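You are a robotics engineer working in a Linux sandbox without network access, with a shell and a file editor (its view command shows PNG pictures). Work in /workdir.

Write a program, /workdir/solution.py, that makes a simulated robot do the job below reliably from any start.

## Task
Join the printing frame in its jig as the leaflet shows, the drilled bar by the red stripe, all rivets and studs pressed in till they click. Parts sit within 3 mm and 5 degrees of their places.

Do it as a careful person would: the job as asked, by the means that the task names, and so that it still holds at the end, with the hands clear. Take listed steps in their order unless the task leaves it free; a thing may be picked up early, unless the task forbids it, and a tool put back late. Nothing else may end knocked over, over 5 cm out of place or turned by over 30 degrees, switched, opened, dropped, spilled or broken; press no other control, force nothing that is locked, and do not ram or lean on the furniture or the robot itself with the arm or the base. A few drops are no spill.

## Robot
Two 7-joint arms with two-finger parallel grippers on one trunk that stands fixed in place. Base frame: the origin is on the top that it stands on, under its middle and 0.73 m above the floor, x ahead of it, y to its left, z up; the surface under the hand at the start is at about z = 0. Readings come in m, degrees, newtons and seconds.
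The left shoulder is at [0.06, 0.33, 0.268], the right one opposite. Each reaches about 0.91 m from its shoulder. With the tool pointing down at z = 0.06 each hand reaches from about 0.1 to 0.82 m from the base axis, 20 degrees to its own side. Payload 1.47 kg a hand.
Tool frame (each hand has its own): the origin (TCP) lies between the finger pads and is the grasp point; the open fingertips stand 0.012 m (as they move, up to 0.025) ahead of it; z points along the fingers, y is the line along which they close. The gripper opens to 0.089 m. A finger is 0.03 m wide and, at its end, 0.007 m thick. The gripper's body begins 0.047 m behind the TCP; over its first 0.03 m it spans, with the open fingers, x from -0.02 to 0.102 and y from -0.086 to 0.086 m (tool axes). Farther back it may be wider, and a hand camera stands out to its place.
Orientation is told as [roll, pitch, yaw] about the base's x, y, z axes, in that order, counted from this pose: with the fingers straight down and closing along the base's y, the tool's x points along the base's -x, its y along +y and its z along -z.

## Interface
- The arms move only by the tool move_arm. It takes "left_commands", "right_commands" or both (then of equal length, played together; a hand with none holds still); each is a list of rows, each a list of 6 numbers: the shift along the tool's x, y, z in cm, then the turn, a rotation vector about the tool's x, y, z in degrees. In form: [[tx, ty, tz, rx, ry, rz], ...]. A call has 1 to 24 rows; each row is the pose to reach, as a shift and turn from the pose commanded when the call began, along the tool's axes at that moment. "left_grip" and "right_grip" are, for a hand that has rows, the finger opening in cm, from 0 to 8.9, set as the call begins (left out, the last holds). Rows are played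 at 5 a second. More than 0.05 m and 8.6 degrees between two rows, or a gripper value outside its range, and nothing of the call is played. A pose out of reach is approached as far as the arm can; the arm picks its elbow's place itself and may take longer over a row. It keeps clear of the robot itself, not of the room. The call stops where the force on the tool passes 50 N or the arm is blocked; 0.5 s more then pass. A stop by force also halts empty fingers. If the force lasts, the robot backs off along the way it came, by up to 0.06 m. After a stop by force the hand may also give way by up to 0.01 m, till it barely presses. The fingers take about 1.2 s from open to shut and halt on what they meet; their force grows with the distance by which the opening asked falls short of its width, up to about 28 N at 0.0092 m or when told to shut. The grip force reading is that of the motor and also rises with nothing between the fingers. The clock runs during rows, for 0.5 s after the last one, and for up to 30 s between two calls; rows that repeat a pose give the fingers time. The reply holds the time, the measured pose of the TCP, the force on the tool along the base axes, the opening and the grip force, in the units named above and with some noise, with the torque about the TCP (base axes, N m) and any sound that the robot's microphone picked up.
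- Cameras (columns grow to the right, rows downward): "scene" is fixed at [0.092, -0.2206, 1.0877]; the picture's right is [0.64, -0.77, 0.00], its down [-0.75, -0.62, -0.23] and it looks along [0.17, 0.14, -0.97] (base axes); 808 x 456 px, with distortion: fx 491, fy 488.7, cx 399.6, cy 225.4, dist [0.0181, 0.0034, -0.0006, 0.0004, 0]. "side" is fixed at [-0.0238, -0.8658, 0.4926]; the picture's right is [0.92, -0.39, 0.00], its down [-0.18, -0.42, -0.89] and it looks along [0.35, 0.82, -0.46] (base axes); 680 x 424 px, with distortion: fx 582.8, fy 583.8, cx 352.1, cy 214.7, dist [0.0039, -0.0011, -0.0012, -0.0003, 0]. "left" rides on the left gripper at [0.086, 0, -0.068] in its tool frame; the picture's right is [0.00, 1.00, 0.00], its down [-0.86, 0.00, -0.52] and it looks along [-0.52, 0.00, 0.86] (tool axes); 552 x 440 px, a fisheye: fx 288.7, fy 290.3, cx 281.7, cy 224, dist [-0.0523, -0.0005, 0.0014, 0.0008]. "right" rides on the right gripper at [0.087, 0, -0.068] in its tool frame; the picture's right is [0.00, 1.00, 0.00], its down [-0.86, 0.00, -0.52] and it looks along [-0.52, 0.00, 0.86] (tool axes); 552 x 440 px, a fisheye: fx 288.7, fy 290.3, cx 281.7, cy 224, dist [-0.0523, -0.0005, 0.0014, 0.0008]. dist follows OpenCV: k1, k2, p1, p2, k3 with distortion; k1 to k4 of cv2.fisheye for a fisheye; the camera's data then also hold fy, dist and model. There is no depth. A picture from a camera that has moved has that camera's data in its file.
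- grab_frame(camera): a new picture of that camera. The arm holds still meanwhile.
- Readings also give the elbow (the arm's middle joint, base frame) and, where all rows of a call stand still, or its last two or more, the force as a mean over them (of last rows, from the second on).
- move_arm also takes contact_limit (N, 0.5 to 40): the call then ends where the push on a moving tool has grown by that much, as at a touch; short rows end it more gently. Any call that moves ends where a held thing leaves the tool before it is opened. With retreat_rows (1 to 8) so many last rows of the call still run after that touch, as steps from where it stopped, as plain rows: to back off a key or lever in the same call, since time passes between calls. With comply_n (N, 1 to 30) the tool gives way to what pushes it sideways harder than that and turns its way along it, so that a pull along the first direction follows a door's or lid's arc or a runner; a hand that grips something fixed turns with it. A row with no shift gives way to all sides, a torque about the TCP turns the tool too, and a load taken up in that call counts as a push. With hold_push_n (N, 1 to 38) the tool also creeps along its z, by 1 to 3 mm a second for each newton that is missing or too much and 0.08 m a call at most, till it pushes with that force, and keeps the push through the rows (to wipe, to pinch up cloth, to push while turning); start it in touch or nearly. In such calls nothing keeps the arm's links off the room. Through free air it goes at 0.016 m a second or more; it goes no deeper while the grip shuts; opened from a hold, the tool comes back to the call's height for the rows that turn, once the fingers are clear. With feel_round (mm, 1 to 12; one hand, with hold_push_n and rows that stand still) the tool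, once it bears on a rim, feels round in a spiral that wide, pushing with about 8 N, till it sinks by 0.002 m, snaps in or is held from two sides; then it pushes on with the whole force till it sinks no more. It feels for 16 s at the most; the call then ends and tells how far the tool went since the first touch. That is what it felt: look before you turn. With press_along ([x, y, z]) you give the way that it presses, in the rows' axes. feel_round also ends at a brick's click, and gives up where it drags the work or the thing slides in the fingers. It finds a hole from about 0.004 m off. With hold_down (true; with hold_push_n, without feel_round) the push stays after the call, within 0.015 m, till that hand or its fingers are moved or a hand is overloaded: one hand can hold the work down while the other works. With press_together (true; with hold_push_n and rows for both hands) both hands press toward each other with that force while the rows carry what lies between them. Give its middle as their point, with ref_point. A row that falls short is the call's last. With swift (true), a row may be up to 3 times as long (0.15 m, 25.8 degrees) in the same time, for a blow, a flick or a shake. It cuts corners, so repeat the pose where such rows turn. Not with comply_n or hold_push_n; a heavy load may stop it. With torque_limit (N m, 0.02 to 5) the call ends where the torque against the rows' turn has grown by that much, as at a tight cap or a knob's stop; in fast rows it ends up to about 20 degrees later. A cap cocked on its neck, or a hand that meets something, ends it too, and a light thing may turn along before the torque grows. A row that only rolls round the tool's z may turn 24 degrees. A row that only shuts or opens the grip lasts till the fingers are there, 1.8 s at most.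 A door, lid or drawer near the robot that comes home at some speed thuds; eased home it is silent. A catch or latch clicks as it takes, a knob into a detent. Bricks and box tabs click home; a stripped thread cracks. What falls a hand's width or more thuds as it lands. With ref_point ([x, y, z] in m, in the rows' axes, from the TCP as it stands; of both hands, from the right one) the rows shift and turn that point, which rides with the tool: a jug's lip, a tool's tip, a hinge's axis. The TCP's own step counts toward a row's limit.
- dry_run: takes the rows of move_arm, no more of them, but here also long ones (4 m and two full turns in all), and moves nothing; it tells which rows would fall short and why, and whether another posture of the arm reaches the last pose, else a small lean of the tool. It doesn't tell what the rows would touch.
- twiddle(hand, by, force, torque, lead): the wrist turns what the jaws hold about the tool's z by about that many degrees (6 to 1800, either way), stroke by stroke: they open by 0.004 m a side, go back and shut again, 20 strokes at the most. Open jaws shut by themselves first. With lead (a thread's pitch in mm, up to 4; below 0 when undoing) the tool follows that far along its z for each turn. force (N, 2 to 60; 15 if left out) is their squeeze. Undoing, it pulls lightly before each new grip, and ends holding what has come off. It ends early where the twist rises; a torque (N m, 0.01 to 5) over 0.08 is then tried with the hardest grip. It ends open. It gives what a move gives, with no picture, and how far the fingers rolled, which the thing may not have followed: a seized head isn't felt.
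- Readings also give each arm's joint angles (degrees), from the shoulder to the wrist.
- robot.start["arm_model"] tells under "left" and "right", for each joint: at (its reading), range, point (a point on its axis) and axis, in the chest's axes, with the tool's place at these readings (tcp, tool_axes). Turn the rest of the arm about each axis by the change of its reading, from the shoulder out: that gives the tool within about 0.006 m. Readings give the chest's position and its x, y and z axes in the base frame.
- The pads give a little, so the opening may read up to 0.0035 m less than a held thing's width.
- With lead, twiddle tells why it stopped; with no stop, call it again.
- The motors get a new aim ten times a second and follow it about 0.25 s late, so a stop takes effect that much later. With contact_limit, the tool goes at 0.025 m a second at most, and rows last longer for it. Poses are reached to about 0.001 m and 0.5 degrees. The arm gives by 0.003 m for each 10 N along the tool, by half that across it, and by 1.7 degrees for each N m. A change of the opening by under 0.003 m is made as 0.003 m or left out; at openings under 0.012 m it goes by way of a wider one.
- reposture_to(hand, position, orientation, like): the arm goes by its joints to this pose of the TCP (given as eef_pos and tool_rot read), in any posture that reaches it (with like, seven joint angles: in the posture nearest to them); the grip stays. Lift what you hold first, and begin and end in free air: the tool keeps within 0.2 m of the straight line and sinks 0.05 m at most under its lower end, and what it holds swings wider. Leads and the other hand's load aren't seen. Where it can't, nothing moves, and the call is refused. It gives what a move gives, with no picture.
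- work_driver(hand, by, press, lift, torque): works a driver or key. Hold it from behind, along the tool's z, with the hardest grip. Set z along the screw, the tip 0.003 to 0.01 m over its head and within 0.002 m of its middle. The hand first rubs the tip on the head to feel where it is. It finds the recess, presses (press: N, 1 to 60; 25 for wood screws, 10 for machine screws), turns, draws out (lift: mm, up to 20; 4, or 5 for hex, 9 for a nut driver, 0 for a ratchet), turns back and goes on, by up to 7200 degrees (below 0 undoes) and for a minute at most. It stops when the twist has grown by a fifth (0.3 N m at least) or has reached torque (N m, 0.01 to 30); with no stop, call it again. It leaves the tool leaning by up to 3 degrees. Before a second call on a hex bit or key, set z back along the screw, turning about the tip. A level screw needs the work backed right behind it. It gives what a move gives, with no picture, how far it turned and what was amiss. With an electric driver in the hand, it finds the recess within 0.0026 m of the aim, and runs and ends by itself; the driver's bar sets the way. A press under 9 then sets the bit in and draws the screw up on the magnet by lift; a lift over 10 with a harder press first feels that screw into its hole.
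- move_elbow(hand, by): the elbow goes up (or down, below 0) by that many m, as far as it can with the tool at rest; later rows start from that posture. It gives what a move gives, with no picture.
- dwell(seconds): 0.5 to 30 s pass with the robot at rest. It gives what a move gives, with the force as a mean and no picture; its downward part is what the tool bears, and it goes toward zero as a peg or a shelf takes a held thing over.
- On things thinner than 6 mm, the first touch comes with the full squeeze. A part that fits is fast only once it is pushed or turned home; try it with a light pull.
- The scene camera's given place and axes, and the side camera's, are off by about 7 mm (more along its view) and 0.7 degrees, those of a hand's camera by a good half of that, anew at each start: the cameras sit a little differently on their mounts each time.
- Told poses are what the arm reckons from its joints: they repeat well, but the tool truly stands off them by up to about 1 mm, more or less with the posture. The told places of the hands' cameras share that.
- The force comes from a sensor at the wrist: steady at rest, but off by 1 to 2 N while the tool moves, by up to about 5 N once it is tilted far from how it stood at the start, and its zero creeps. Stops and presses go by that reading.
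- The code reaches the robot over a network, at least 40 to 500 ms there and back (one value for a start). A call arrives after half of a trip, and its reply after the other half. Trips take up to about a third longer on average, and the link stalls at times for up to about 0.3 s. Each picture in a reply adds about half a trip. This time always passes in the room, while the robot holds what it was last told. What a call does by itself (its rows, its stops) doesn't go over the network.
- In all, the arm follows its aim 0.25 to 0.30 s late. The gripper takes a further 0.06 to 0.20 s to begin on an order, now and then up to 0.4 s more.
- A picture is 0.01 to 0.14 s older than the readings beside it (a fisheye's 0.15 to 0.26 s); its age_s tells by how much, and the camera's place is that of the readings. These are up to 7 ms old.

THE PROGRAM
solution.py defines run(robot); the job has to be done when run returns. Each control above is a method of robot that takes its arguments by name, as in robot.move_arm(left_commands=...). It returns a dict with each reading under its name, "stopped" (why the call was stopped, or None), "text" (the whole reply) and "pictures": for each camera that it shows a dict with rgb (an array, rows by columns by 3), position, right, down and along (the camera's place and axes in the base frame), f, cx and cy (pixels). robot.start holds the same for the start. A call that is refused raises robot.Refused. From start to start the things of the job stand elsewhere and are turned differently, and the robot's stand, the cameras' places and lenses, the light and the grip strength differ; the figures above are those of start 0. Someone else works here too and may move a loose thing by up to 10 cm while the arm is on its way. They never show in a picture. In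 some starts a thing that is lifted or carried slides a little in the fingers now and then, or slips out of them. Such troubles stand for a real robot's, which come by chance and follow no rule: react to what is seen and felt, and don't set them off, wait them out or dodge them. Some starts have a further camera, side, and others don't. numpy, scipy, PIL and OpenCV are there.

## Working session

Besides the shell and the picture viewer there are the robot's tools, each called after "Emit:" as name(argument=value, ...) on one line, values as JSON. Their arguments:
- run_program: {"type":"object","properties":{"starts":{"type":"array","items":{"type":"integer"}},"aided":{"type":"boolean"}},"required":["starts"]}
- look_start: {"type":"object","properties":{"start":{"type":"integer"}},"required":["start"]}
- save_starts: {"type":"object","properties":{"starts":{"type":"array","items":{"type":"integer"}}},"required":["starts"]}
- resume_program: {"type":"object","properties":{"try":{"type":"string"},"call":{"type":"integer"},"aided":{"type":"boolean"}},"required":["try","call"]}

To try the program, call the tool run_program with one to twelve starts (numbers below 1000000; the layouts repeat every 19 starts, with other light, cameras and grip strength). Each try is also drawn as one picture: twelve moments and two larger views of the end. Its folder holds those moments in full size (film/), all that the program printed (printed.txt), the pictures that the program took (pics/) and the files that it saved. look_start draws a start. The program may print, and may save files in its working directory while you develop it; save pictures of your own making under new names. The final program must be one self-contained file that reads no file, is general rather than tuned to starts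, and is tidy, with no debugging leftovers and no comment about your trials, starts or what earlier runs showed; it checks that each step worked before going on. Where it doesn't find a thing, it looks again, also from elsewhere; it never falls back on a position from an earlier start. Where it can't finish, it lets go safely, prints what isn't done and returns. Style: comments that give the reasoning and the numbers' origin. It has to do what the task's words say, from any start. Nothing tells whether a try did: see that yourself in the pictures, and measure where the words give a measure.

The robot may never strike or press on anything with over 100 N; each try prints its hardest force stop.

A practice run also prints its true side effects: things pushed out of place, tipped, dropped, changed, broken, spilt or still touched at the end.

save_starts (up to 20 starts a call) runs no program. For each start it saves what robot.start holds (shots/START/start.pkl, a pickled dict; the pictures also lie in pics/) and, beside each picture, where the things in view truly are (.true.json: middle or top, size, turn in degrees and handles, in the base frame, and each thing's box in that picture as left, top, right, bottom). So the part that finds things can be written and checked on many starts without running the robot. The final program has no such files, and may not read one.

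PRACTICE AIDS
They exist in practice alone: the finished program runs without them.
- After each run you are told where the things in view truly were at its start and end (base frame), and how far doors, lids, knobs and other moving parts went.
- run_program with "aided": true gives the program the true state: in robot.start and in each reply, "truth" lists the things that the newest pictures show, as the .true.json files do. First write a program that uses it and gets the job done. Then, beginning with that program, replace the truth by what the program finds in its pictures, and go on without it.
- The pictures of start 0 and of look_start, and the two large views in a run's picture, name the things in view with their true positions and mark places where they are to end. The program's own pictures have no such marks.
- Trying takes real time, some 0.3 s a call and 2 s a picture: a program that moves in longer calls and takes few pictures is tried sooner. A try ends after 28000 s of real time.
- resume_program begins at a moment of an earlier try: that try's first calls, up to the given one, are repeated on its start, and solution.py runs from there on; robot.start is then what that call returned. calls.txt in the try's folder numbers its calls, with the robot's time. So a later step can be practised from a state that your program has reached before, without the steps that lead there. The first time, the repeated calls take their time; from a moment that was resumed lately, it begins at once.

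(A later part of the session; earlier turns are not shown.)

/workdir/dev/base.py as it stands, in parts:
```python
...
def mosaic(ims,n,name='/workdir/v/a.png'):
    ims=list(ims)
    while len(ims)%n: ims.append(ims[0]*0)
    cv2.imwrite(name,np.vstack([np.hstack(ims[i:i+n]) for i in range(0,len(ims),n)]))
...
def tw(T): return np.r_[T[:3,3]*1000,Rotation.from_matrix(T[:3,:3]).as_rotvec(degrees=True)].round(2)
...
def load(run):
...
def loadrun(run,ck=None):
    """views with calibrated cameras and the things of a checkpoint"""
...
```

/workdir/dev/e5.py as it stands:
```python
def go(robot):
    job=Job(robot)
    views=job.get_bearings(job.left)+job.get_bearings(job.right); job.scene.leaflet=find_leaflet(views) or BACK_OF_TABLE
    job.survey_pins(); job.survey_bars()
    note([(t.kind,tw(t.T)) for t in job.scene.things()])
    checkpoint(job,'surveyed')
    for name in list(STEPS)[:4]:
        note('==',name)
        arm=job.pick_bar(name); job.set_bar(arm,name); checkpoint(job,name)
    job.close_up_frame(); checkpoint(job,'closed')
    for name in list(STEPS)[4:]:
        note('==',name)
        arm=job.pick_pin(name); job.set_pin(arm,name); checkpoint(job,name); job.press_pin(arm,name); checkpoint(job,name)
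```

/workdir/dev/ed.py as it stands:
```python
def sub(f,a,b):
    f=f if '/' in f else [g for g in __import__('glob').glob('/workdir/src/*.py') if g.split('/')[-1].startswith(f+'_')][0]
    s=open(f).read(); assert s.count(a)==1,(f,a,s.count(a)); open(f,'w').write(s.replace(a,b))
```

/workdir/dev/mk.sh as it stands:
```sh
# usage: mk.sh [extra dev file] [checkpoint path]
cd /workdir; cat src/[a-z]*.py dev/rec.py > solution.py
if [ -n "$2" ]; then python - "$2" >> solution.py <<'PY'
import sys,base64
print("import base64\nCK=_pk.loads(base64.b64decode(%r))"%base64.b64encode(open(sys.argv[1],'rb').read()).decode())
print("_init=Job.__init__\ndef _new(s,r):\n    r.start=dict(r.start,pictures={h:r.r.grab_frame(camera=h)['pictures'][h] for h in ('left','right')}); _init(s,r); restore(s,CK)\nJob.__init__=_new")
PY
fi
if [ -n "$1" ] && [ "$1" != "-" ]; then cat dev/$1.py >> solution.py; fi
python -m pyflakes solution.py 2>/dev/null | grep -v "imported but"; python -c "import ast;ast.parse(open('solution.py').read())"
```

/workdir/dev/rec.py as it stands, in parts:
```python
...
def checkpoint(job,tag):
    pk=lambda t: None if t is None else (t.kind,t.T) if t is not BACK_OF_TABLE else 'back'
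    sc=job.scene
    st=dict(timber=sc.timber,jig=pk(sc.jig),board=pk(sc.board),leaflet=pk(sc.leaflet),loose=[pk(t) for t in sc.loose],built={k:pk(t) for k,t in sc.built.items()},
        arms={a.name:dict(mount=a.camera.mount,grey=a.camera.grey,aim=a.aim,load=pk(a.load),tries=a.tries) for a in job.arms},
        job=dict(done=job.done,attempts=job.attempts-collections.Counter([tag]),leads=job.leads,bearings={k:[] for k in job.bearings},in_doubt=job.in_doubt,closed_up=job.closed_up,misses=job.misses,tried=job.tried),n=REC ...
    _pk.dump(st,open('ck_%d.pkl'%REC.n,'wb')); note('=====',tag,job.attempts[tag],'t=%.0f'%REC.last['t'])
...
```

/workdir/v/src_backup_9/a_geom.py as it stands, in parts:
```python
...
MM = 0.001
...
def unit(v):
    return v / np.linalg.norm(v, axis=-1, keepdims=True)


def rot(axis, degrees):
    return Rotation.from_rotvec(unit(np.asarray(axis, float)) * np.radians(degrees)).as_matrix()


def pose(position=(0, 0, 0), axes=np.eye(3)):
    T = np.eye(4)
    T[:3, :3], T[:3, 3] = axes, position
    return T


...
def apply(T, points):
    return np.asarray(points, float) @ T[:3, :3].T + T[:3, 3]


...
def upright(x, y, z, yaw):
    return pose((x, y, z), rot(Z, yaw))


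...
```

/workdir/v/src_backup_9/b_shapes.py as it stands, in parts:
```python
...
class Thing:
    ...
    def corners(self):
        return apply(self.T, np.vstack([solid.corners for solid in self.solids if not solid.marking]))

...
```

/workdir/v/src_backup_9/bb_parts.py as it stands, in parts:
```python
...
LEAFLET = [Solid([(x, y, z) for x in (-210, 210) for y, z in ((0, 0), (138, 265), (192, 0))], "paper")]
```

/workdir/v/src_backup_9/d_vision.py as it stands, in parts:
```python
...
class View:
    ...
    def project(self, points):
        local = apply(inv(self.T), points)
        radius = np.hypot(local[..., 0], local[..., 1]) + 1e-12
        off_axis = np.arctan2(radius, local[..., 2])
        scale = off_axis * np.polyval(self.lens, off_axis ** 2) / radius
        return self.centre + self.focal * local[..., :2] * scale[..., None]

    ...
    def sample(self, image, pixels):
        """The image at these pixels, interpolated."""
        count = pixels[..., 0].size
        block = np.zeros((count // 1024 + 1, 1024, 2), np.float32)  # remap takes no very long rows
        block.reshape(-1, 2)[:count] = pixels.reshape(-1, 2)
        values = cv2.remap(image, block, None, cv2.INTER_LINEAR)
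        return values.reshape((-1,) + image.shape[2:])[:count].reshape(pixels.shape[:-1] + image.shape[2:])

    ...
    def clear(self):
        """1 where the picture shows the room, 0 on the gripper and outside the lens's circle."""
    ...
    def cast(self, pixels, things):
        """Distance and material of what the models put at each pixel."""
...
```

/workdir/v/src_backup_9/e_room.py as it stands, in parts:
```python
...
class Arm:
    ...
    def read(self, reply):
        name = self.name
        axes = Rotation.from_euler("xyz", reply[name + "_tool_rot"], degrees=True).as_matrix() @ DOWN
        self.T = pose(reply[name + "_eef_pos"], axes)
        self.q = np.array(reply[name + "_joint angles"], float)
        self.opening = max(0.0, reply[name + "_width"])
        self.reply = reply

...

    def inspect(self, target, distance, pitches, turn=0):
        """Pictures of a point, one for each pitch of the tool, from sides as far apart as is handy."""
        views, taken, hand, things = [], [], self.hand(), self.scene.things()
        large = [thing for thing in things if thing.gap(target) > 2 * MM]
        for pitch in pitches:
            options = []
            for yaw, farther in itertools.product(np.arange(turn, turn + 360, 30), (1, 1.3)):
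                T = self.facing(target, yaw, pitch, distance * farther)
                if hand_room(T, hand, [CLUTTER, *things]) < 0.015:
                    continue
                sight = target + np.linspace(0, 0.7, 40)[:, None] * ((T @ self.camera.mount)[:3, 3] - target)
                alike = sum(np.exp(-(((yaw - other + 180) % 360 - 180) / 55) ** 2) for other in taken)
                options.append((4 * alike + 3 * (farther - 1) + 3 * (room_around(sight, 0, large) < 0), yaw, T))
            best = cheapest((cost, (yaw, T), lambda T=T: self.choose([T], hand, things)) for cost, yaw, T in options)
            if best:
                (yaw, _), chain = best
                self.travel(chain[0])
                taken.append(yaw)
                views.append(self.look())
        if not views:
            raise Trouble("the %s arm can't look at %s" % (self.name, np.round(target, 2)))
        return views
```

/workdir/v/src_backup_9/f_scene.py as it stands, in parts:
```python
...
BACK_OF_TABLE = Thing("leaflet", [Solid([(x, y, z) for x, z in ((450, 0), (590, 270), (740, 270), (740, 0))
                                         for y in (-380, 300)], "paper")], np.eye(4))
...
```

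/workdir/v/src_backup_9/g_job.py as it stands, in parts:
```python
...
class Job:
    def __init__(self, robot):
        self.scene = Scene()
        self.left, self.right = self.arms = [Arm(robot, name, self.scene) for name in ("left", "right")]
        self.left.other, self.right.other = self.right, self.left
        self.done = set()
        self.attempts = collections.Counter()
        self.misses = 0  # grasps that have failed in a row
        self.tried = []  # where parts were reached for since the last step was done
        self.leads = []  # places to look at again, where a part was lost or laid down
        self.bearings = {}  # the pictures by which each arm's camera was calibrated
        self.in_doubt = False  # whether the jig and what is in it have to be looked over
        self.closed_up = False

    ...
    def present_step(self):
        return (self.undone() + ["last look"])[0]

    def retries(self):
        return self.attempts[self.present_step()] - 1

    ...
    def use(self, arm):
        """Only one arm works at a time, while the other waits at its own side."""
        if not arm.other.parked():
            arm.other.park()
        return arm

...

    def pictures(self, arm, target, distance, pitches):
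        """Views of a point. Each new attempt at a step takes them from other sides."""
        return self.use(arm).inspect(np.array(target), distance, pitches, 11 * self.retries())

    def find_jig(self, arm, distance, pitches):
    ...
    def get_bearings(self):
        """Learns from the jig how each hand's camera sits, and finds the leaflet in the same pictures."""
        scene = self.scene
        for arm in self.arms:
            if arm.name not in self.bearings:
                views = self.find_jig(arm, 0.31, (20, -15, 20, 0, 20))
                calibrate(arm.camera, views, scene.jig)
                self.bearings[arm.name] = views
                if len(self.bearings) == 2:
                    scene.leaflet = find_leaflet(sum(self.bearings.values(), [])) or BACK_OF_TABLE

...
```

View /workdir/runs/022_start90/film.png

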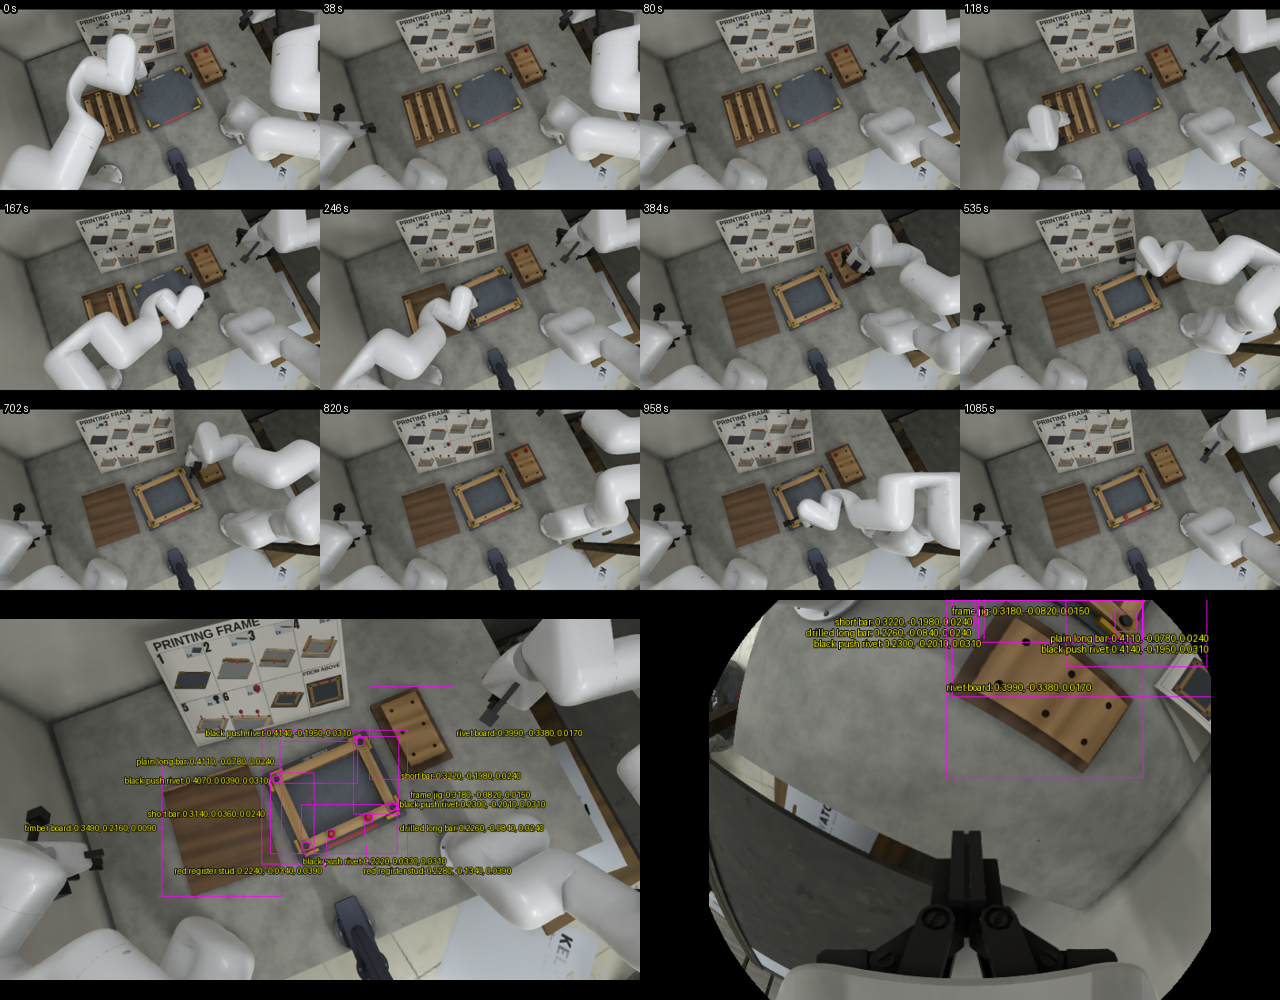

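```bash
cd /workdir && ls runs/022_start90/; ls runs/022_start90/pics | head -5; ls shots | tr '\n' ' '; for d in runs/01[689]* runs/02[02]*; do echo -n "${d#runs/} "; grep -h "# .* leaflet" $d/trace.txt | head -1; done | awk '{n=$1; sub(/.*start/,"",n); print n%19, $0}' | sort -n | cut -c1-90
```

```text
calls.txt
ck_0.pkl
ck_121.pkl
ck_148.pkl
ck_211.pkl
ck_254.pkl
ck_281.pkl
ck_322.pkl
ck_344.pkl
ck_364.pkl
ck_414.pkl
ck_454.pkl
ck_494.pkl
ck_73.pkl
ck_98.pkl
film
film.png
log.pkl
pics
printed.txt
solution.py
trace.txt
000_left.json
000_left.png
000_right.json
000_right.png
000_scene.json
0 1 10 1000 1001 1002 1003 11 12 13 14 15 16 17 18 19 2 20 21 27 3 31 34 38 4 5 50000 50001 57 6 7 8 9 999998 0 018_start57   # 35 leaflet [ 1.23577e+02  4.81000e-01  2.60000e-02 -9.10000e+01]
0 019_start76   # 35 leaflet [ 1.14706e+02  4.83000e-01  2.40000e-02 -9.05000e+01]
0 022_start95   # 35 leaflet [ 1.21752e+02  4.81000e-01  2.40000e-02 -9.10000e+01]
1 016_start39   # 34 leaflet [ 1.34721e+02  5.39000e-01 -4.00000e-03 -8.95000e+01]
1 018_start58   # 34 leaflet [ 1.24016e+02  5.39000e-01 -4.00000e-03 -8.95000e+01]
1 019_start77   # 34 leaflet [ 1.21232e+02  5.38000e-01 -7.00000e-03 -8.90000e+01]
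1 022_start96   # 34 leaflet [ 1.24729e+02  5.40000e-01 -6.00000e-03 -8.90000e+01]
2 016_start40   # 34 leaflet [ 1.31609e+02  5.35000e-01 -6.20000e-02 -9.90000e+01]
2 018_start59   # 34 leaflet [ 1.34465e+02  5.34000e-01 -6.20000e-02 -9.90000e+01]
2 020_start78   # 34 leaflet [ 1.15522e+02  5.35000e-01 -6.30000e-02 -9.85000e+01]
2 022_start97   # 34 leaflet [ 1.23479e+02  5.35000e-01 -6.20000e-02 -9.90000e+01]
3 018_start60   # 35 leaflet [ 1.14374e+02  4.98000e-01  3.00000e-03 -9.20000e+01]
3 020_start79   # 35 leaflet [ 1.10354e+02  4.98000e-01  5.00000e-03 -9.20000e+01]
3 022_start98   # 35 leaflet [ 1.12303e+02  4.99000e-01  3.00000e-03 -9.20000e+01]
4 018_start61   # 35 leaflet [ 1.25818e+02  5.31000e-01 -4.10000e-02 -9.00000e+01]
4 020_start80   # 34 leaflet [ 1.17723e+02  5.33000e-01 -4.10000e-02 -9.00000e+01]
4 022_start99   # 35 leaflet [ 1.19302e+02  5.31000e-01 -4.30000e-02 -9.00000e+01]
5 018_start62   # 35 leaflet [ 1.20466e+02  4.89000e-01 -5.10000e-02 -9.00000e+01]
5 020_start81   # 35 leaflet [ 1.22334e+02  4.89000e-01 -5.30000e-02 -8.95000e+01]
5 022_start100   # 35 leaflet [ 1.23028e+02  4.90000e-01 -5.30000e-02 -8.95000e+01]
6 018_start63   # 35 leaflet [ 1.48384e+02  5.10000e-01 -3.60000e-02 -8.95000e+01]
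6 020_start82   # 34 leaflet [ 1.2361e+02  5.1100e-01 -3.4000e-02 -9.0000e+01]
7 016_start45   # 34 leaflet [ 9.3042e+01  5.4600e-01 -2.9000e-02 -8.5000e+01]
7 018_start64   # 34 leaflet [ 9.8884e+01  5.4500e-01 -2.7000e-02 -8.5000e+01]
7 020_start83   # 34 leaflet [ 9.5279e+01  5.4500e-01 -2.7000e-02 -8.5000e+01]
8 018_start65   # 34 leaflet [ 1.29955e+02  5.20000e-01 -7.10000e-02 -9.60000e+01]
8 020_start84   # 35 leaflet [ 1.44486e+02  5.19000e-01 -7.10000e-02 -9.60000e+01]
8 022_start84   # 35 leaflet [ 1.44747e+02  5.19000e-01 -7.10000e-02 -9.60000e+01]
9 019_start66   # 35 leaflet [ 1.14631e+02  5.43000e-01  4.10000e-02 -9.55000e+01]
9 020_start85   # 35 leaflet [ 1.20092e+02  5.43000e-01  4.00000e-02 -9.55000e+01]
10 019_start67   # 35 leaflet [ 1.13929e+02  5.45000e-01 -5.30000e-02 -8.95000e+01]
10 020_start86   # 35 leaflet [ 1.25792e+02  5.43000e-01 -5.30000e-02 -8.95000e+01]
11 019_start68   # 34 leaflet [ 1.3538e+02  5.3300e-01 -1.1200e-01 -9.4500e+01]
11 020_start87   # 35 leaflet [ 1.33581e+02  5.34000e-01 -1.11000e-01 -9.45000e+01]
12 019_start69   # 35 leaflet [ 1.14147e+02  4.98000e-01  5.00000e-03 -9.60000e+01]
12 020_start88   # 35 leaflet [ 1.14306e+02  4.98000e-01  5.00000e-03 -9.60000e+01]
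13 019_start70   # 35 leaflet [ 1.18212e+02  4.95000e-01  2.00000e-02 -8.45000e+01]
13 020_start89   # 35 leaflet [ 1.11501e+02  4.95000e-01  2.10000e-02 -8.45000e+01]
14 019_start71   # 34 leaflet [ 9.3445e+01  4.5100e-01 -2.0000e-03 -8.6500e+01]
14 022_start90   # 34 leaflet [ 97.187   0.441   0.    -80.5  ]
15 019_start72   # 34 leaflet [ 1.11653e+02  4.83000e-01  2.80000e-02 -9.20000e+01]
15 022_start91   # 35 leaflet [ 1.12995e+02  4.83000e-01  2.60000e-02 -9.15000e+01]
16 018_start54   # 35 leaflet [ 1.16747e+02  4.86000e-01 -2.30000e-02 -8.50000e+01]
16 019_start73   # 35 leaflet [ 1.17578e+02  4.86000e-01 -2.30000e-02 -8.55000e+01]
16 022_start92   # 35 leaflet [ 1.17668e+02  4.86000e-01 -2.30000e-02 -8.50000e+01]
17 018_start55   # 34 leaflet [ 1.12172e+02  4.94000e-01  1.00000e-02 -8.40000e+01]
17 019_start74   # 35 leaflet [ 1.12281e+02  4.93000e-01  1.20000e-02 -8.45000e+01]
17 022_start93   # 35 leaflet [ 1.12267e+02  4.95000e-01  1.00000e-02 -8.40000e+01]
18 018_start56   # 35 leaflet [ 1.14274e+02  4.91000e-01  1.50000e-02 -8.20000e+01]
18 019_start75   # 35 leaflet [ 1.16434e+02  4.93000e-01  1.40000e-02 -8.15000e+01]
18 022_start94   # 35 leaflet [ 1.09813e+02  4.93000e-01  1.40000e-02 -8.15000e+01]
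```

```bash
cd /workdir && cat > dev/t_leaf.py <<'E'
exec(open('/workdir/dev/base.py').read())
def true_leaflet(n):
    for f in glob.glob(f'/workdir/shots/{n%19}/**/*.true.json',recursive=True):
        for t in json.load(open(f))['things']:
            if 'leaflet' in t['name']: return upright(*t['centre'][:2],0,t['yaw'])@pose((0,-0.096,0))
def bearings(run):
    global ONLY
    ONLY=range(0,36); st,V,sc=loadrun(run+'/'); return st,[v for v in V if hasattr(v,'hand')][-10:],sc
if __name__=='__main__':
    for n in range(19): T=true_leaflet(n); print(n,None if T is None else tw(T)[[0,1,5]])
    st,V,sc=bearings(sys.argv[1]); n=int(sys.argv[1].split('start')[1]); ims=[]
    for v in V:
        im=np.clip(v.colour[:,:,::-1]*150,0,255).astype(np.uint8)
        for T,c in ((true_leaflet(n),(0,255,0)),(sc.leaflet.T,(255,0,255))):
            s=LEAFLET[0]
            for a,b in s.corners[s.edges[:,:2]]:
                P=v.project(apply(T,a+np.linspace(0,1,25)[:,None]*(b-a)))
                for p in P:
                    if np.abs(p).max()<2000: cv2.circle(im,(int(p[0]),int(p[1])),1,c,-1)
        ims.append(cv2.resize(im,(414,330),interpolation=cv2.INTER_AREA))
    mosaic(ims,4)
E
OMP_NUM_THREADS=1 python dev/t_leaf.py 022_start90
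```

```text
0 [482.01  24.68 -91.  ]
1 [539.01  -6.68 -89.  ]
2 [535.18 -59.98 -99.  ]
3 [499.06   3.35 -92.  ]
4 [532. -41. -90.]
5 [489. -51. -90.]
6 [510. -34. -90.]
7 [545.37 -27.37 -85.  ]
8 [519.53 -70.97 -96.  ]
9 [541.53  41.03 -96.  ]
10 [544. -51. -90.]
11 [ 533.37 -109.63  -95.  ]
12 [498.53   5.03 -96.  ]
13 [495.53  19.97 -84.  ]
14 [550.53 -22.97 -96.  ]
15 [483.06  26.35 -92.  ]
16 [487.37 -24.37 -85.  ]
17 [494.53  10.97 -84.  ]
18 [492.93  15.64 -82.  ]
```

View /workdir/v/a.png

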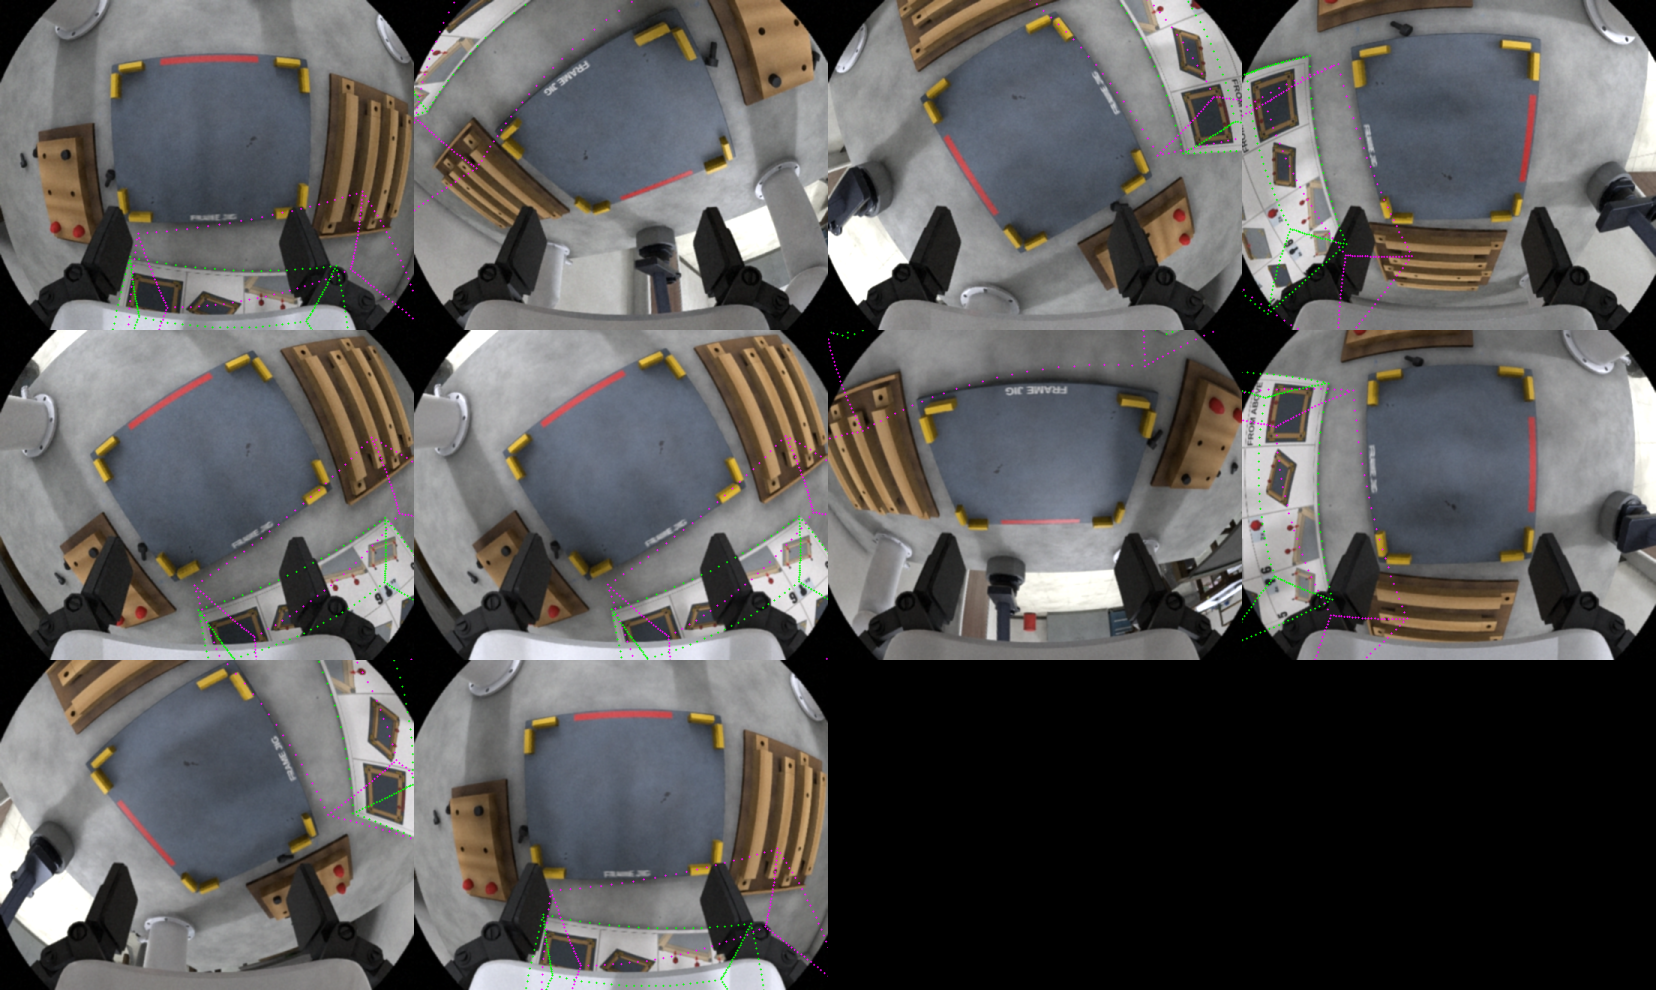

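```bash
cd /workdir && grep -n "class View" -A75 src/d_vision.py | sed -n 1,110p
```

```text
67:class View:
68-    """A picture of a hand's fisheye camera, with the tool's pose and opening at that time."""
69-
70-    def __init__(self, camera, picture, tool, opening):
71-        self.camera, self.tool, self.opening = camera, tool, opening
72-        self.slip = np.eye(4)  # the arm's own error in this posture, where it has been found
73-        self.focal = np.array([picture["f"], picture["fy"]])
74-        self.centre = np.array([picture["cx"], picture["cy"]])
75-        self.lens = np.r_[picture["dist"][::-1], 1]
76-        rgb = np.asarray(picture["rgb"], np.float32)
77-        self.colour = cv2.GaussianBlur(rgb, (0, 0), 0.8) / camera.grey
78-        self.held = []  # what the fingers held
79-        self.maps, self.masked_for = {}, None
80-
81-    @property
82-    def T(self):
83-        return self.tool @ self.camera.mount @ self.slip
84-
85-    def project(self, points):
86-        local = apply(inv(self.T), points)
87-        radius = np.hypot(local[..., 0], local[..., 1]) + 1e-12
88-        off_axis = np.arctan2(radius, local[..., 2])
89-        scale = off_axis * np.polyval(self.lens, off_axis ** 2) / radius
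90-        return self.centre + self.focal * local[..., :2] * scale[..., None]
91-
92-    def rays(self, pixels):
93-        flat = (np.asarray(pixels, float) - self.centre) / self.focal
94-        radius = np.linalg.norm(flat, axis=-1) + 1e-12
95-        off_axis = radius
96-        for _ in range(6):
97-            off_axis = radius / np.polyval(self.lens, np.minimum(off_axis, 1.5) ** 2)
98-        local = np.concatenate([flat * (np.sin(off_axis) / radius)[..., None], np.cos(off_axis)[..., None]], -1)
99-        return local @ self.T[:3, :3].T
100-
101-    def sample(self, image, pixels):
102-        """The image at these pixels, interpolated."""
103-        count = pixels[..., 0].size
104-        block = np.zeros((count // 1024 + 1, 1024, 2), np.float32)  # remap takes no very long rows
105-        block.reshape(-1, 2)[:count] = pixels.reshape(-1, 2)
106-        values = cv2.remap(image, block, None, cv2.INTER_LINEAR)
107-        return values.reshape((-1,) + image.shape[2:])[:count].reshape(pixels.shape[:-1] + image.shape[2:])
108-
109-    def map(self, material):
110-        if material not in self.maps:
111-            self.maps[material] = likeness(self.colour, material).astype(np.float32)
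112-        return self.maps[material]
113-
114-    def clear(self):
115-        """1 where the picture shows the room, 0 on the gripper and outside the lens's circle."""
116-        if self.masked_for is not self.camera.mount:
117-            self.masked_for = self.camera.mount
118-            height, width = self.colour.shape[:2]
119-            pixels = np.mgrid[:width:2, :height:2].T + 0.5
120-            gripper = Thing("gripper", gripper_shape(self.opening, with_camera=False), self.tool)
121-            free = np.isinf(self.cast(pixels.reshape(-1, 2), [gripper])[0]).reshape(pixels.shape[:2])
122-            free &= np.linalg.norm(pixels - self.centre, axis=2) < 280  # where the picture fades to black
123-            mask = cv2.resize(free.astype(np.uint8), (width, height), interpolation=cv2.INTER_NEAREST)
124-            mask[[0, -1]] = mask[:, [0, -1]] = 0
125-            self.maps["clear"] = cv2.erode(mask, np.ones((5, 5), np.uint8)).astype(np.float32)
126-        return self.maps["clear"]
127-
128-    def sees(self, points):
129-        return self.sample(self.clear(), self.project(points)) > 0.5
130-
131-    def cast(self, pixels, things):
132-        """Distance and material of what the models put at each pixel."""
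133-        rays = self.rays(pixels)
134-        depth, material = np.full(len(rays), np.inf), np.full(len(rays), "", object)
135-        for thing in things:
136-            origin, local = apply(inv(thing.T), self.T[:3, 3]), rays @ thing.T[:3, :3]
137-            for solid in thing.solids:
138-                t = solid.entry(origin, local)
139-                material[t < depth] = solid.material
140-                depth = np.minimum(depth, t)
141-        return depth, material
142-
```

```bash
cd /workdir && cat > dev/t_leaf2.py <<'E'
src=open('/workdir/dev/t_leaf.py').read().split("if __name__")[0]; exec(src)
foot, top = LEAFLET[0].corners[:2]
across, up = np.array([-2 * foot[0], 0, 0]), top - foot
share = np.linspace(0.05, 0.95, 10)[:, None]
edges = np.array([foot + share * across, top + share * across, foot + share * up, foot + across + share * up])
inward = 4 * MM * unit(np.array([up, -up, across, -across]))[:, None]
def scores(views,masks,xs,ys,yaws):
    images = [np.log(view.colour.mean(2) + 0.1) for view in views]
    places=np.array(list(itertools.product(xs, ys, [0]))); R=[]
    for yaw in yaws:
        points = places[:, None, None, None] + np.array([edges + inward, edges - inward]) @ rot(Z, yaw).T
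        S=0
        for i,(view, image) in enumerate(zip(views, images)):
            pixels = view.project(points); light=view.sample(image, pixels); st=np.clip((light[:, 0] - light[:, 1]) / 0.1, -1, 1)
            S=S+np.array([np.abs((view.sample(m[i], pixels).min(1)*st).sum(2)) for m in masks])
        R.append(np.concatenate([np.broadcast_to(np.c_[places[:,:2],np.full(len(places),yaw)],(len(masks),len(places),3)),S],2))
    return np.concatenate(R,1)
for run in sys.argv[1:]:
    st,V,sc=bearings(run); n=int(run.split('start')[1]); T=true_leaflet(n); t=tw(T)[[0,1,5]]*[MM,MM,1]
    m0=[v.clear() for v in V]; m1=[]
    for v in V:
        h,w=v.clear().shape; px=np.mgrid[:w:2,:h:2].T+0.5
        free=np.isinf(v.cast(px.reshape(-1,2),[sc.jig])[0]).reshape(px.shape[:2]).astype(np.float32)
        m1.append(v.clear()*cv2.resize(free,(w,h),interpolation=cv2.INTER_NEAREST))
    A=scores(V,[m0,m1],np.arange(0.42, 0.62, 0.005), np.arange(-0.2, 0.15, 0.007), np.arange(-110, -69, 1.5))
    f=np.arange(-2,3); B=scores(V,[m0,m1],t[0]+2*MM*f,t[1]+2*MM*f,t[2]+.5*f)
    out=[]
    for a,b in zip(A,B):
        s=a[:,3:].sum(1); far=(np.abs(a[:,:3]-t)>[.015,.02,4]).any(1); k=np.argmax(s*far); kb=b[:,3:].sum(1).argmax()
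        out.append('true %3.0f %s rough %3.0f false %3.0f %s at %s'%(b[kb,3:].sum(),b[kb,3:].round().astype(int),s[~far].max(),s[k],a[k,3:].round().astype(int),((a[k,:3]-t)*[1e3,1e3,1]).round().astype(int)))
    print(n%19,' | '.join(out),flush=True)
E
nproc; OMP_NUM_THREADS=1 timeout 550 python dev/t_leaf2.py 022_start90 019_start71 020_start83 022_start98 022_start94 019_start66 022_start84 022_start92
```

```text
2
14 true  90 [67  0  6 17] rough  86 false  91 [69  0 14  8] at [-96 -23   8] | true  90 [67  0  6 17] rough  86 false  91 [69  0 14  8] at [-96 -23   8]
14 true  88 [65  0  6 17] rough  88 false  90 [68  0 14  9] at [-101   19    8] | true  88 [65  0  6 17] rough  88 false  90 [68  0 14  7] at [-96 -23   8]
7 true  95 [69  0 12 15] rough  88 false  83 [58  0 23  1] at [  15 -110    2] | true  95 [69  0 12 15] rough  88 false  83 [58  0 23  1] at [  15 -110    2]
3 true 111 [77  0 10 24] rough 107 false  98 [68  0 14 16] at [-74  84  15] | true 111 [77  0 10 24] rough 107 false  98 [67  0 13 18] at [-64  42  15]
18 true 109 [73  0 16 20] rough  96 false  90 [75  0  1 14] at [-3 29  0] | true 109 [73  0 16 20] rough  96 false  90 [75  0  1 14] at [-3 29  0]
9 true 114 [77  0  8 29] rough 100 false  86 [62  0 22  1] at [  -7 -108    1] | true 114 [77  0  8 29] rough 100 false  86 [62  0 22  1] at [  -7 -108    1]
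8 true 146 [90  0 24 33] rough 139 false 108 [73  0 33  2] at [ -10 -108    1] | true 146 [90  0 24 33] rough 139 false 108 [73  0 33  2] at [ -10 -108    1]
16 true 117 [81  0 17 19] rough 102 false  91 [59  0 31  1] at [  13 -106    0] | true 117 [81  0 17 19] rough 102 false  91 [59  0 31  1] at [  13 -106    0]
```

```bash
cd /workdir && python - <<'E'
exec(open('dev/ed.py').read())
sub('e','''    def inspect(self, target, distance, pitches, turn=0):
        """Pictures of a point, one for each pitch of the tool, from sides as far apart as is handy."""''','''    def inspect(self, target, distance, pitches, yaws):
        """Pictures of a point, one for each pitch of the tool, at yaws as far apart as is handy."""''')
sub('e','itertools.product(np.arange(turn, turn + 360, 30), (1, 1.3))','itertools.product(yaws, (1, 1.3))')
sub('g','''    def pictures(self, arm, target, distance, pitches):
        """Views of a point. Each new attempt at a step takes them from other sides."""
        return self.use(arm).inspect(np.array(target), distance, pitches, 11 * self.retries())
''','''    def pictures(self, arm, target, distance, pitches):
        """Views of a point. Each new attempt at a step takes them from other sides."""
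        return self.use(arm).inspect(np.array(target), distance, pitches, np.arange(0, 360, 30) + 11 * self.retries())
''')
sub('g','''        """Learns from the jig how each hand's camera sits, and finds the leaflet in the same pictures."""''','''        """Learns from the jig how each hand's camera sits, and then finds the leaflet behind it."""''')
sub('g','''                self.bearings[arm.name] = views
''','''                self.bearings[arm.name] = arm.inspect(BACK_OF_TABLE.solids[0].middle, 0.45, (-20, -20), range(-30, 31, 10))
''')
sub('g',"# the pictures by which each arm's camera was calibrated","# for each arm whose camera is calibrated, its pictures of the leaflet")
open('dev/e6.py','w').write('''
def go(robot):
    job=Job(robot); job.attempts[job.present_step()]+=1
    job.get_bearings(); checkpoint(job,'x'); print(tw(job.scene.leaflet.T))
''')
E
python - <<'E'
exec(open('/workdir/dev/base.py').read()); print(BACK_OF_TABLE.solids[0].middle)
E
sh dev/mk.sh e6
```

```text
[ 0.63  -0.04   0.135]
```

Emit:
run_program(starts=[90,71,83,98,94,66])

```text
start 90: the program ran to its end; ended at 90 s after 46 calls; force stops 0; side effects: none; picture: runs/023_start90/film.png
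truly, at the start (base frame, m): frame jig middle [0.318, -0.082, 0.015], turned 92.0 degrees; short bar middle [0.352, 0.303, 0.021], turned -4.0 degrees; drilled long bar middle [0.348, 0.245, 0.021], turned -4.0 degrees; short bar middle [0.345, 0.187, 0.021], turned -4.0 degrees; plain long bar middle [0.341, 0.13, 0.021], turned -4.0 degrees; black push rivet middle [0.333, -0.309, 0.028], turned -89.0 degrees; black push rivet middle [0.324, -0.414, 0.011], turned -87.0 degrees; black push rivet middle [0.378, -0.245, 0.007], turned -135.0 degrees; black push rivet middle [0.343, -0.478, 0.007], turned -92.0 degrees; red register stud middle [0.463, -0.307, 0.036], turned -89.0 degrees; red register stud middle [0.464, -0.367, 0.036], turned -89.0 degrees; frame leaflet middle [0.646, -0.033, 0.133], turned -96.0 degrees; timber board middle [0.349, 0.216, 0.009], turned -94.0 degrees; rivet board middle [0.399, -0.338, 0.017], turned -89.0 degrees
truly, at the end (base frame, m): frame jig middle [0.318, -0.082, 0.015], turned 92.0 degrees; short bar middle [0.352, 0.303, 0.021], turned -4.0 degrees; drilled long bar middle [0.348, 0.245, 0.021], turned -4.0 degrees; short bar middle [0.345, 0.187, 0.021], turned -4.0 degrees; plain long bar middle [0.341, 0.13, 0.021], turned -4.0 degrees; black push rivet middle [0.333, -0.309, 0.028], turned -89.0 degrees; black push rivet middle [0.324, -0.414, 0.011], turned -87.0 degrees; black push rivet middle [0.378, -0.245, 0.007], turned -135.0 degrees; black push rivet middle [0.343, -0.478, 0.007], turned -92.0 degrees; red register stud middle [0.463, -0.307, 0.036], turned -89.0 degrees; red register stud middle [0.464, -0.367, 0.036], turned -89.0 degrees; timber board middle [0.349, 0.216, 0.009], turned -94.0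 degrees; frame leaflet middle [0.646, -0.033, 0.133], turned -96.0 degrees
[549.0, -25.0, 0.0, -0.0, -0.0, -96.0]

start 71: the program ran to its end; ended at 84 s after 46 calls; force stops 0; side effects: none; picture: runs/023_start71/film.png
truly, at the start (base frame, m): frame jig middle [0.318, -0.082, 0.015], turned 92.0 degrees; short bar middle [0.352, 0.303, 0.021], turned -4.0 degrees; drilled long bar middle [0.348, 0.245, 0.021], turned -4.0 degrees; short bar middle [0.345, 0.187, 0.021], turned -4.0 degrees; plain long bar middle [0.341, 0.129, 0.021], turned -4.0 degrees; black push rivet middle [0.333, -0.31, 0.028], turned -89.0 degrees; black push rivet middle [0.324, -0.414, 0.011], turned -87.0 degrees; black push rivet middle [0.378, -0.245, 0.007], turned -135.0 degrees; black push rivet middle [0.343, -0.478, 0.007], turned -92.0 degrees; red register stud middle [0.463, -0.307, 0.036], turned -89.0 degrees; red register stud middle [0.464, -0.367, 0.036], turned -89.0 degrees; rivet board middle [0.398, -0.338, 0.017], turned -89.0 degrees; frame leaflet middle [0.646, -0.033, 0.133], turned -96.0 degrees; timber board middle [0.349, 0.216, 0.009], turned -94.0 degrees
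truly, at the end (base frame, m): frame jig middle [0.318, -0.082, 0.015], turned 92.0 degrees; short bar middle [0.352, 0.303, 0.021], turned -4.0 degrees; drilled long bar middle [0.348, 0.245, 0.021], turned -4.0 degrees; short bar middle [0.345, 0.187, 0.021], turned -4.0 degrees; plain long bar middle [0.341, 0.129, 0.021], turned -4.0 degrees; black push rivet middle [0.333, -0.31, 0.028], turned -89.0 degrees; black push rivet middle [0.324, -0.414, 0.011], turned -87.0 degrees; black push rivet middle [0.378, -0.245, 0.007], turned -135.0 degrees; black push rivet middle [0.343, -0.478, 0.007], turned -92.0 degrees; red register stud middle [0.463, -0.307, 0.036], turned -89.0 degrees; red register stud middle [0.464, -0.367, 0.036], turned -89.0 degrees; timber board middle [0.349, 0.216, 0.009], turned -94.0 degrees; frame leaflet middle [0.646, -0.033, 0.133], turned -96.0 degrees
[550.0, -25.0, 0.0, -0.0, -0.0, -96.0]

start 83: the program ran to its end; ended at 84 s after 46 calls; force stops 0; side effects: none; picture: runs/023_start83/film.png
truly, at the start (base frame, m): frame jig middle [0.308, -0.055, 0.015], turned -10.0 degrees; short bar middle [0.32, 0.357, 0.021], turned 9.0 degrees; drilled long bar middle [0.329, 0.3, 0.021], turned 9.0 degrees; short bar middle [0.338, 0.242, 0.021], turned 9.0 degrees; plain long bar middle [0.346, 0.185, 0.021], turned 9.0 degrees; black push rivet middle [0.328, -0.395, 0.028], turned -90.0 degrees; black push rivet middle [0.327, -0.455, 0.028], turned -90.0 degrees; black push rivet middle [0.392, -0.236, 0.007], turned 30.0 degrees; black push rivet middle [0.392, -0.456, 0.028], turned -90.0 degrees; red register stud middle [0.458, -0.396, 0.036], turned -90.0 degrees; red register stud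 middle [0.457, -0.456, 0.036], turned -90.0 degrees; frame leaflet middle [0.641, -0.019, 0.133], turned -85.0 degrees; rivet board middle [0.392, -0.426, 0.017], turned -90.0 degrees; timber board middle [0.336, 0.272, 0.009], turned -81.0 degrees
truly, at the end (base frame, m): frame jig middle [0.308, -0.055, 0.015], turned -10.0 degrees; short bar middle [0.32, 0.357, 0.021], turned 9.0 degrees; drilled long bar middle [0.329, 0.3, 0.021], turned 9.0 degrees; short bar middle [0.338, 0.242, 0.021], turned 9.0 degrees; plain long bar middle [0.346, 0.185, 0.021], turned 9.0 degrees; black push rivet middle [0.328, -0.395, 0.028], turned -90.0 degrees; black push rivet middle [0.327, -0.455, 0.028], turned -90.0 degrees; black push rivet middle [0.392, -0.236, 0.007], turned 30.0 degrees; black push rivet middle [0.392, -0.456, 0.028], turned -90.0 degrees; red register stud middle [0.458, -0.396, 0.036], turned -90.0 degrees; red register stud middle [0.457, -0.456, 0.036], turned -90.0 degrees; timber board middle [0.336, 0.272, 0.009], turned -81.0 degrees; frame leaflet middle [0.641, -0.019, 0.133], turned -85.0 degrees
[545.0, -25.0, 0.0, 0.0, 0.0, -85.5]

start 98: the program ran to its end; ended at 91 s after 47 calls; force stops 0; side effects: none; picture: runs/023_start98/film.png
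truly, at the start (base frame, m): frame jig middle [0.315, -0.047, 0.015], turned -76.0 degrees; short bar middle [0.268, 0.407, 0.02], turned 16.0 degrees; drilled long bar middle [0.32, 0.319, 0.021], turned 5.0 degrees; short bar middle [0.325, 0.262, 0.021], turned 5.0 degrees; plain long bar middle [0.289, 0.19, 0.021], turned 10.0 degrees; black push rivet middle [0.244, -0.283, 0.028], turned -91.0 degrees; black push rivet middle [0.244, -0.415, 0.007], turned 64.0 degrees; black push rivet middle [0.309, -0.285, 0.028], turned -91.0 degrees; black push rivet middle [0.313, -0.429, 0.007], turned 74.0 degrees; red register stud middle [0.374, -0.286, 0.036], turned -91.0 degrees; red register stud middle [0.372, -0.346, 0.036], turned -91.0 degrees; frame leaflet middle [0.595, 0.0, 0.133], turned -92.0 degrees; rivet board middle [0.308, -0.315, 0.017], turned -91.0 degrees; timber board middle [0.325, 0.291, 0.009], turned -85.0 degrees
truly, at the end (base frame, m): frame jig middle [0.315, -0.047, 0.015], turned -76.0 degrees; short bar middle [0.268, 0.407, 0.02], turned 16.0 degrees; drilled long bar middle [0.32, 0.319, 0.021], turned 5.0 degrees; short bar middle [0.325, 0.262, 0.021], turned 5.0 degrees; plain long bar middle [0.289, 0.19, 0.021], turned 10.0 degrees; black push rivet middle [0.244, -0.283, 0.028], turned -91.0 degrees; black push rivet middle [0.244, -0.415, 0.007], turned 64.0 degrees; black push rivet middle [0.309, -0.285, 0.028], turned -91.0 degrees; black push rivet middle [0.313, -0.429, 0.007], turned 74.0 degrees; red register stud middle [0.374, -0.286, 0.036], turned -91.0 degrees; red register stud middle [0.372, -0.346, 0.036], turned -91.0 degrees; timber board middle [0.325, 0.291, 0.009], turned -85.0 degrees; frame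 leaflet middle [0.595, 0.0, 0.133], turned -92.0 degrees
[500.0, 3.0, 0.0, -0.0, -0.0, -92.5]

start 94: the program ran to its end; ended at 75 s after 47 calls; force stops 0; side effects: none; picture: runs/023_start94/film.png
truly, at the start (base frame, m): frame jig middle [0.308, -0.011, 0.015], turned -90.0 degrees; short bar middle [0.315, 0.413, 0.019], turned -149.0 degrees; drilled long bar middle [0.291, 0.311, 0.021], turned 5.0 degrees; short bar middle [0.296, 0.254, 0.021], turned 5.0 degrees; plain long bar middle [0.302, 0.196, 0.021], turned 5.0 degrees; black push rivet middle [0.258, -0.199, 0.007], turned -44.0 degrees; black push rivet middle [0.233, -0.381, 0.016], turned 138.0 degrees; black push rivet middle [0.286, -0.203, 0.007], turned -134.0 degrees; black push rivet middle [0.279, -0.386, 0.016], turned -39.0 degrees; red register stud middle [0.355, -0.294, 0.036], turned -92.0 degrees; red register stud middle [0.353, -0.354, 0.036], turned -92.0 degrees; rivet board middle [0.289, -0.322, 0.017], turned -92.0 degrees; frame leaflet middle [0.588, 0.029, 0.133], turned -82.0 degrees; timber board middle [0.297, 0.283, 0.009], turned -85.0 degrees
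truly, at the end (base frame, m): frame jig middle [0.308, -0.011, 0.015], turned -90.0 degrees; short bar middle [0.315, 0.413, 0.019], turned -149.0 degrees; drilled long bar middle [0.291, 0.311, 0.021], turned 5.0 degrees; short bar middle [0.296, 0.254, 0.021], turned 5.0 degrees; plain long bar middle [0.302, 0.196, 0.021], turned 5.0 degrees; black push rivet middle [0.258, -0.199, 0.007], turned -44.0 degrees; black push rivet middle [0.233, -0.381, 0.016], turned 138.0 degrees; black push rivet middle [0.286, -0.203, 0.007], turned -134.0 degrees; black push rivet middle [0.279, -0.386, 0.016], turned -39.0 degrees; red register stud middle [0.355, -0.294, 0.036], turned -92.0 degrees; red register stud middle [0.353, -0.354, 0.036], turned -92.0 degrees; timber board middle [0.297, 0.283, 0.009], turned -85.0 degrees; frame leaflet middle [0.588, 0.029, 0.133], turned -82.0 degrees
[492.0, 17.0, 0.0, 0.0, 0.0, -82.0]

start 66: the program ran to its end; ended at 86 s after 47 calls; force stops 0; side effects: none; picture: runs/023_start66/film.png
truly, at the start (base frame, m): frame jig middle [0.338, -0.009, 0.015], turned -173.0 degrees; short bar middle [0.289, 0.399, 0.021], turned 10.0 degrees; drilled long bar middle [0.299, 0.342, 0.021], turned 10.0 degrees; short bar middle [0.309, 0.285, 0.021], turned 10.0 degrees; plain long bar middle [0.32, 0.228, 0.021], turned 10.0 degrees; black push rivet middle [0.285, -0.167, 0.016], turned 155.0 degrees; black push rivet middle [0.301, -0.33, 0.012], turned -105.0 degrees; black push rivet middle [0.345, -0.227, 0.028], turned -89.0 degrees; black push rivet middle [0.397, -0.364, 0.007], turned 134.0 degrees; red register stud middle [0.41, -0.225, 0.036], turned -89.0 degrees; red register stud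 middle [0.411, -0.285, 0.036], turned -89.0 degrees; rivet board middle [0.346, -0.257, 0.017], turned -89.0 degrees; frame leaflet middle [0.637, 0.031, 0.133], turned -96.0 degrees; timber board middle [0.307, 0.314, 0.009], turned -80.0 degrees
truly, at the end (base frame, m): frame jig middle [0.338, -0.009, 0.015], turned -173.0 degrees; short bar middle [0.289, 0.399, 0.021], turned 10.0 degrees; drilled long bar middle [0.299, 0.342, 0.021], turned 10.0 degrees; short bar middle [0.309, 0.285, 0.021], turned 10.0 degrees; plain long bar middle [0.32, 0.228, 0.021], turned 10.0 degrees; black push rivet middle [0.285, -0.167, 0.016], turned 155.0 degrees; black push rivet middle [0.301, -0.33, 0.012], turned -105.0 degrees; black push rivet middle [0.345, -0.227, 0.028], turned -89.0 degrees; black push rivet middle [0.397, -0.364, 0.007], turned 134.0 degrees; red register stud middle [0.41, -0.225, 0.036], turned -89.0 degrees; red register stud middle [0.411, -0.285, 0.036], turned -89.0 degrees; timber board middle [0.307, 0.314, 0.009], turned -80.0 degrees; frame leaflet middle [0.637, 0.031, 0.133], turned -96.0 degrees
[541.0, 40.0, 0.0, -0.0, -0.0, -96.0]
```

```bash
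cd /workdir && sed -i 's/ONLY=range(0,36); st,V,sc=loadrun(run+.\/.); return st,\[v for v in V if hasattr(v,.hand.)\]\[-10:\],sc/ONLY=range(0,49); st,V,sc=loadrun(run+"\/"); return st,[v for v in V if hasattr(v,"hand") and v.T[2,3]>0.36 and (v.T[:3,2]@X)>0.6][-4:],sc/' dev/t_leaf.py && grep -n ONLY dev/t_leaf.py | cut -c1-80 && OMP_NUM_THREADS=1 timeout 550 python dev/t_leaf2.py 023_start90 023_start71 023_start83 023_start98 023_start94 023_start66 | cut -d'|' -f1; OMP_NUM_THREADS=1 python dev/t_leaf.py 023_start90 >/dev/null
```

```text
7:    global ONLY
8:    ONLY=range(0,49); st,V,sc=loadrun(run+"/"); return st,[v for v in V if has
14 true 126 [38 17 38 33] rough 120 false  89 [15 32 34  8] at [19 12 -2] 
14 true 128 [40 15 38 35] rough 123 false  93 [12 37 33 10] at [19  5  0] 
7 true 130 [40 14 40 36] rough 126 false  86 [ 5 37 34 10] at [20  9 -1] 
3 true 136 [40 21 40 35] rough 135 false  97 [13 39 36  9] at [16  7  0] 
18 true 134 [40 17 40 37] rough 122 false  88 [ 2 39 32 15] at [17  8  0] 
9 true 128 [40 12 37 39] rough 126 false  92 [16 34 30 13] at [18 11 -2] 
```

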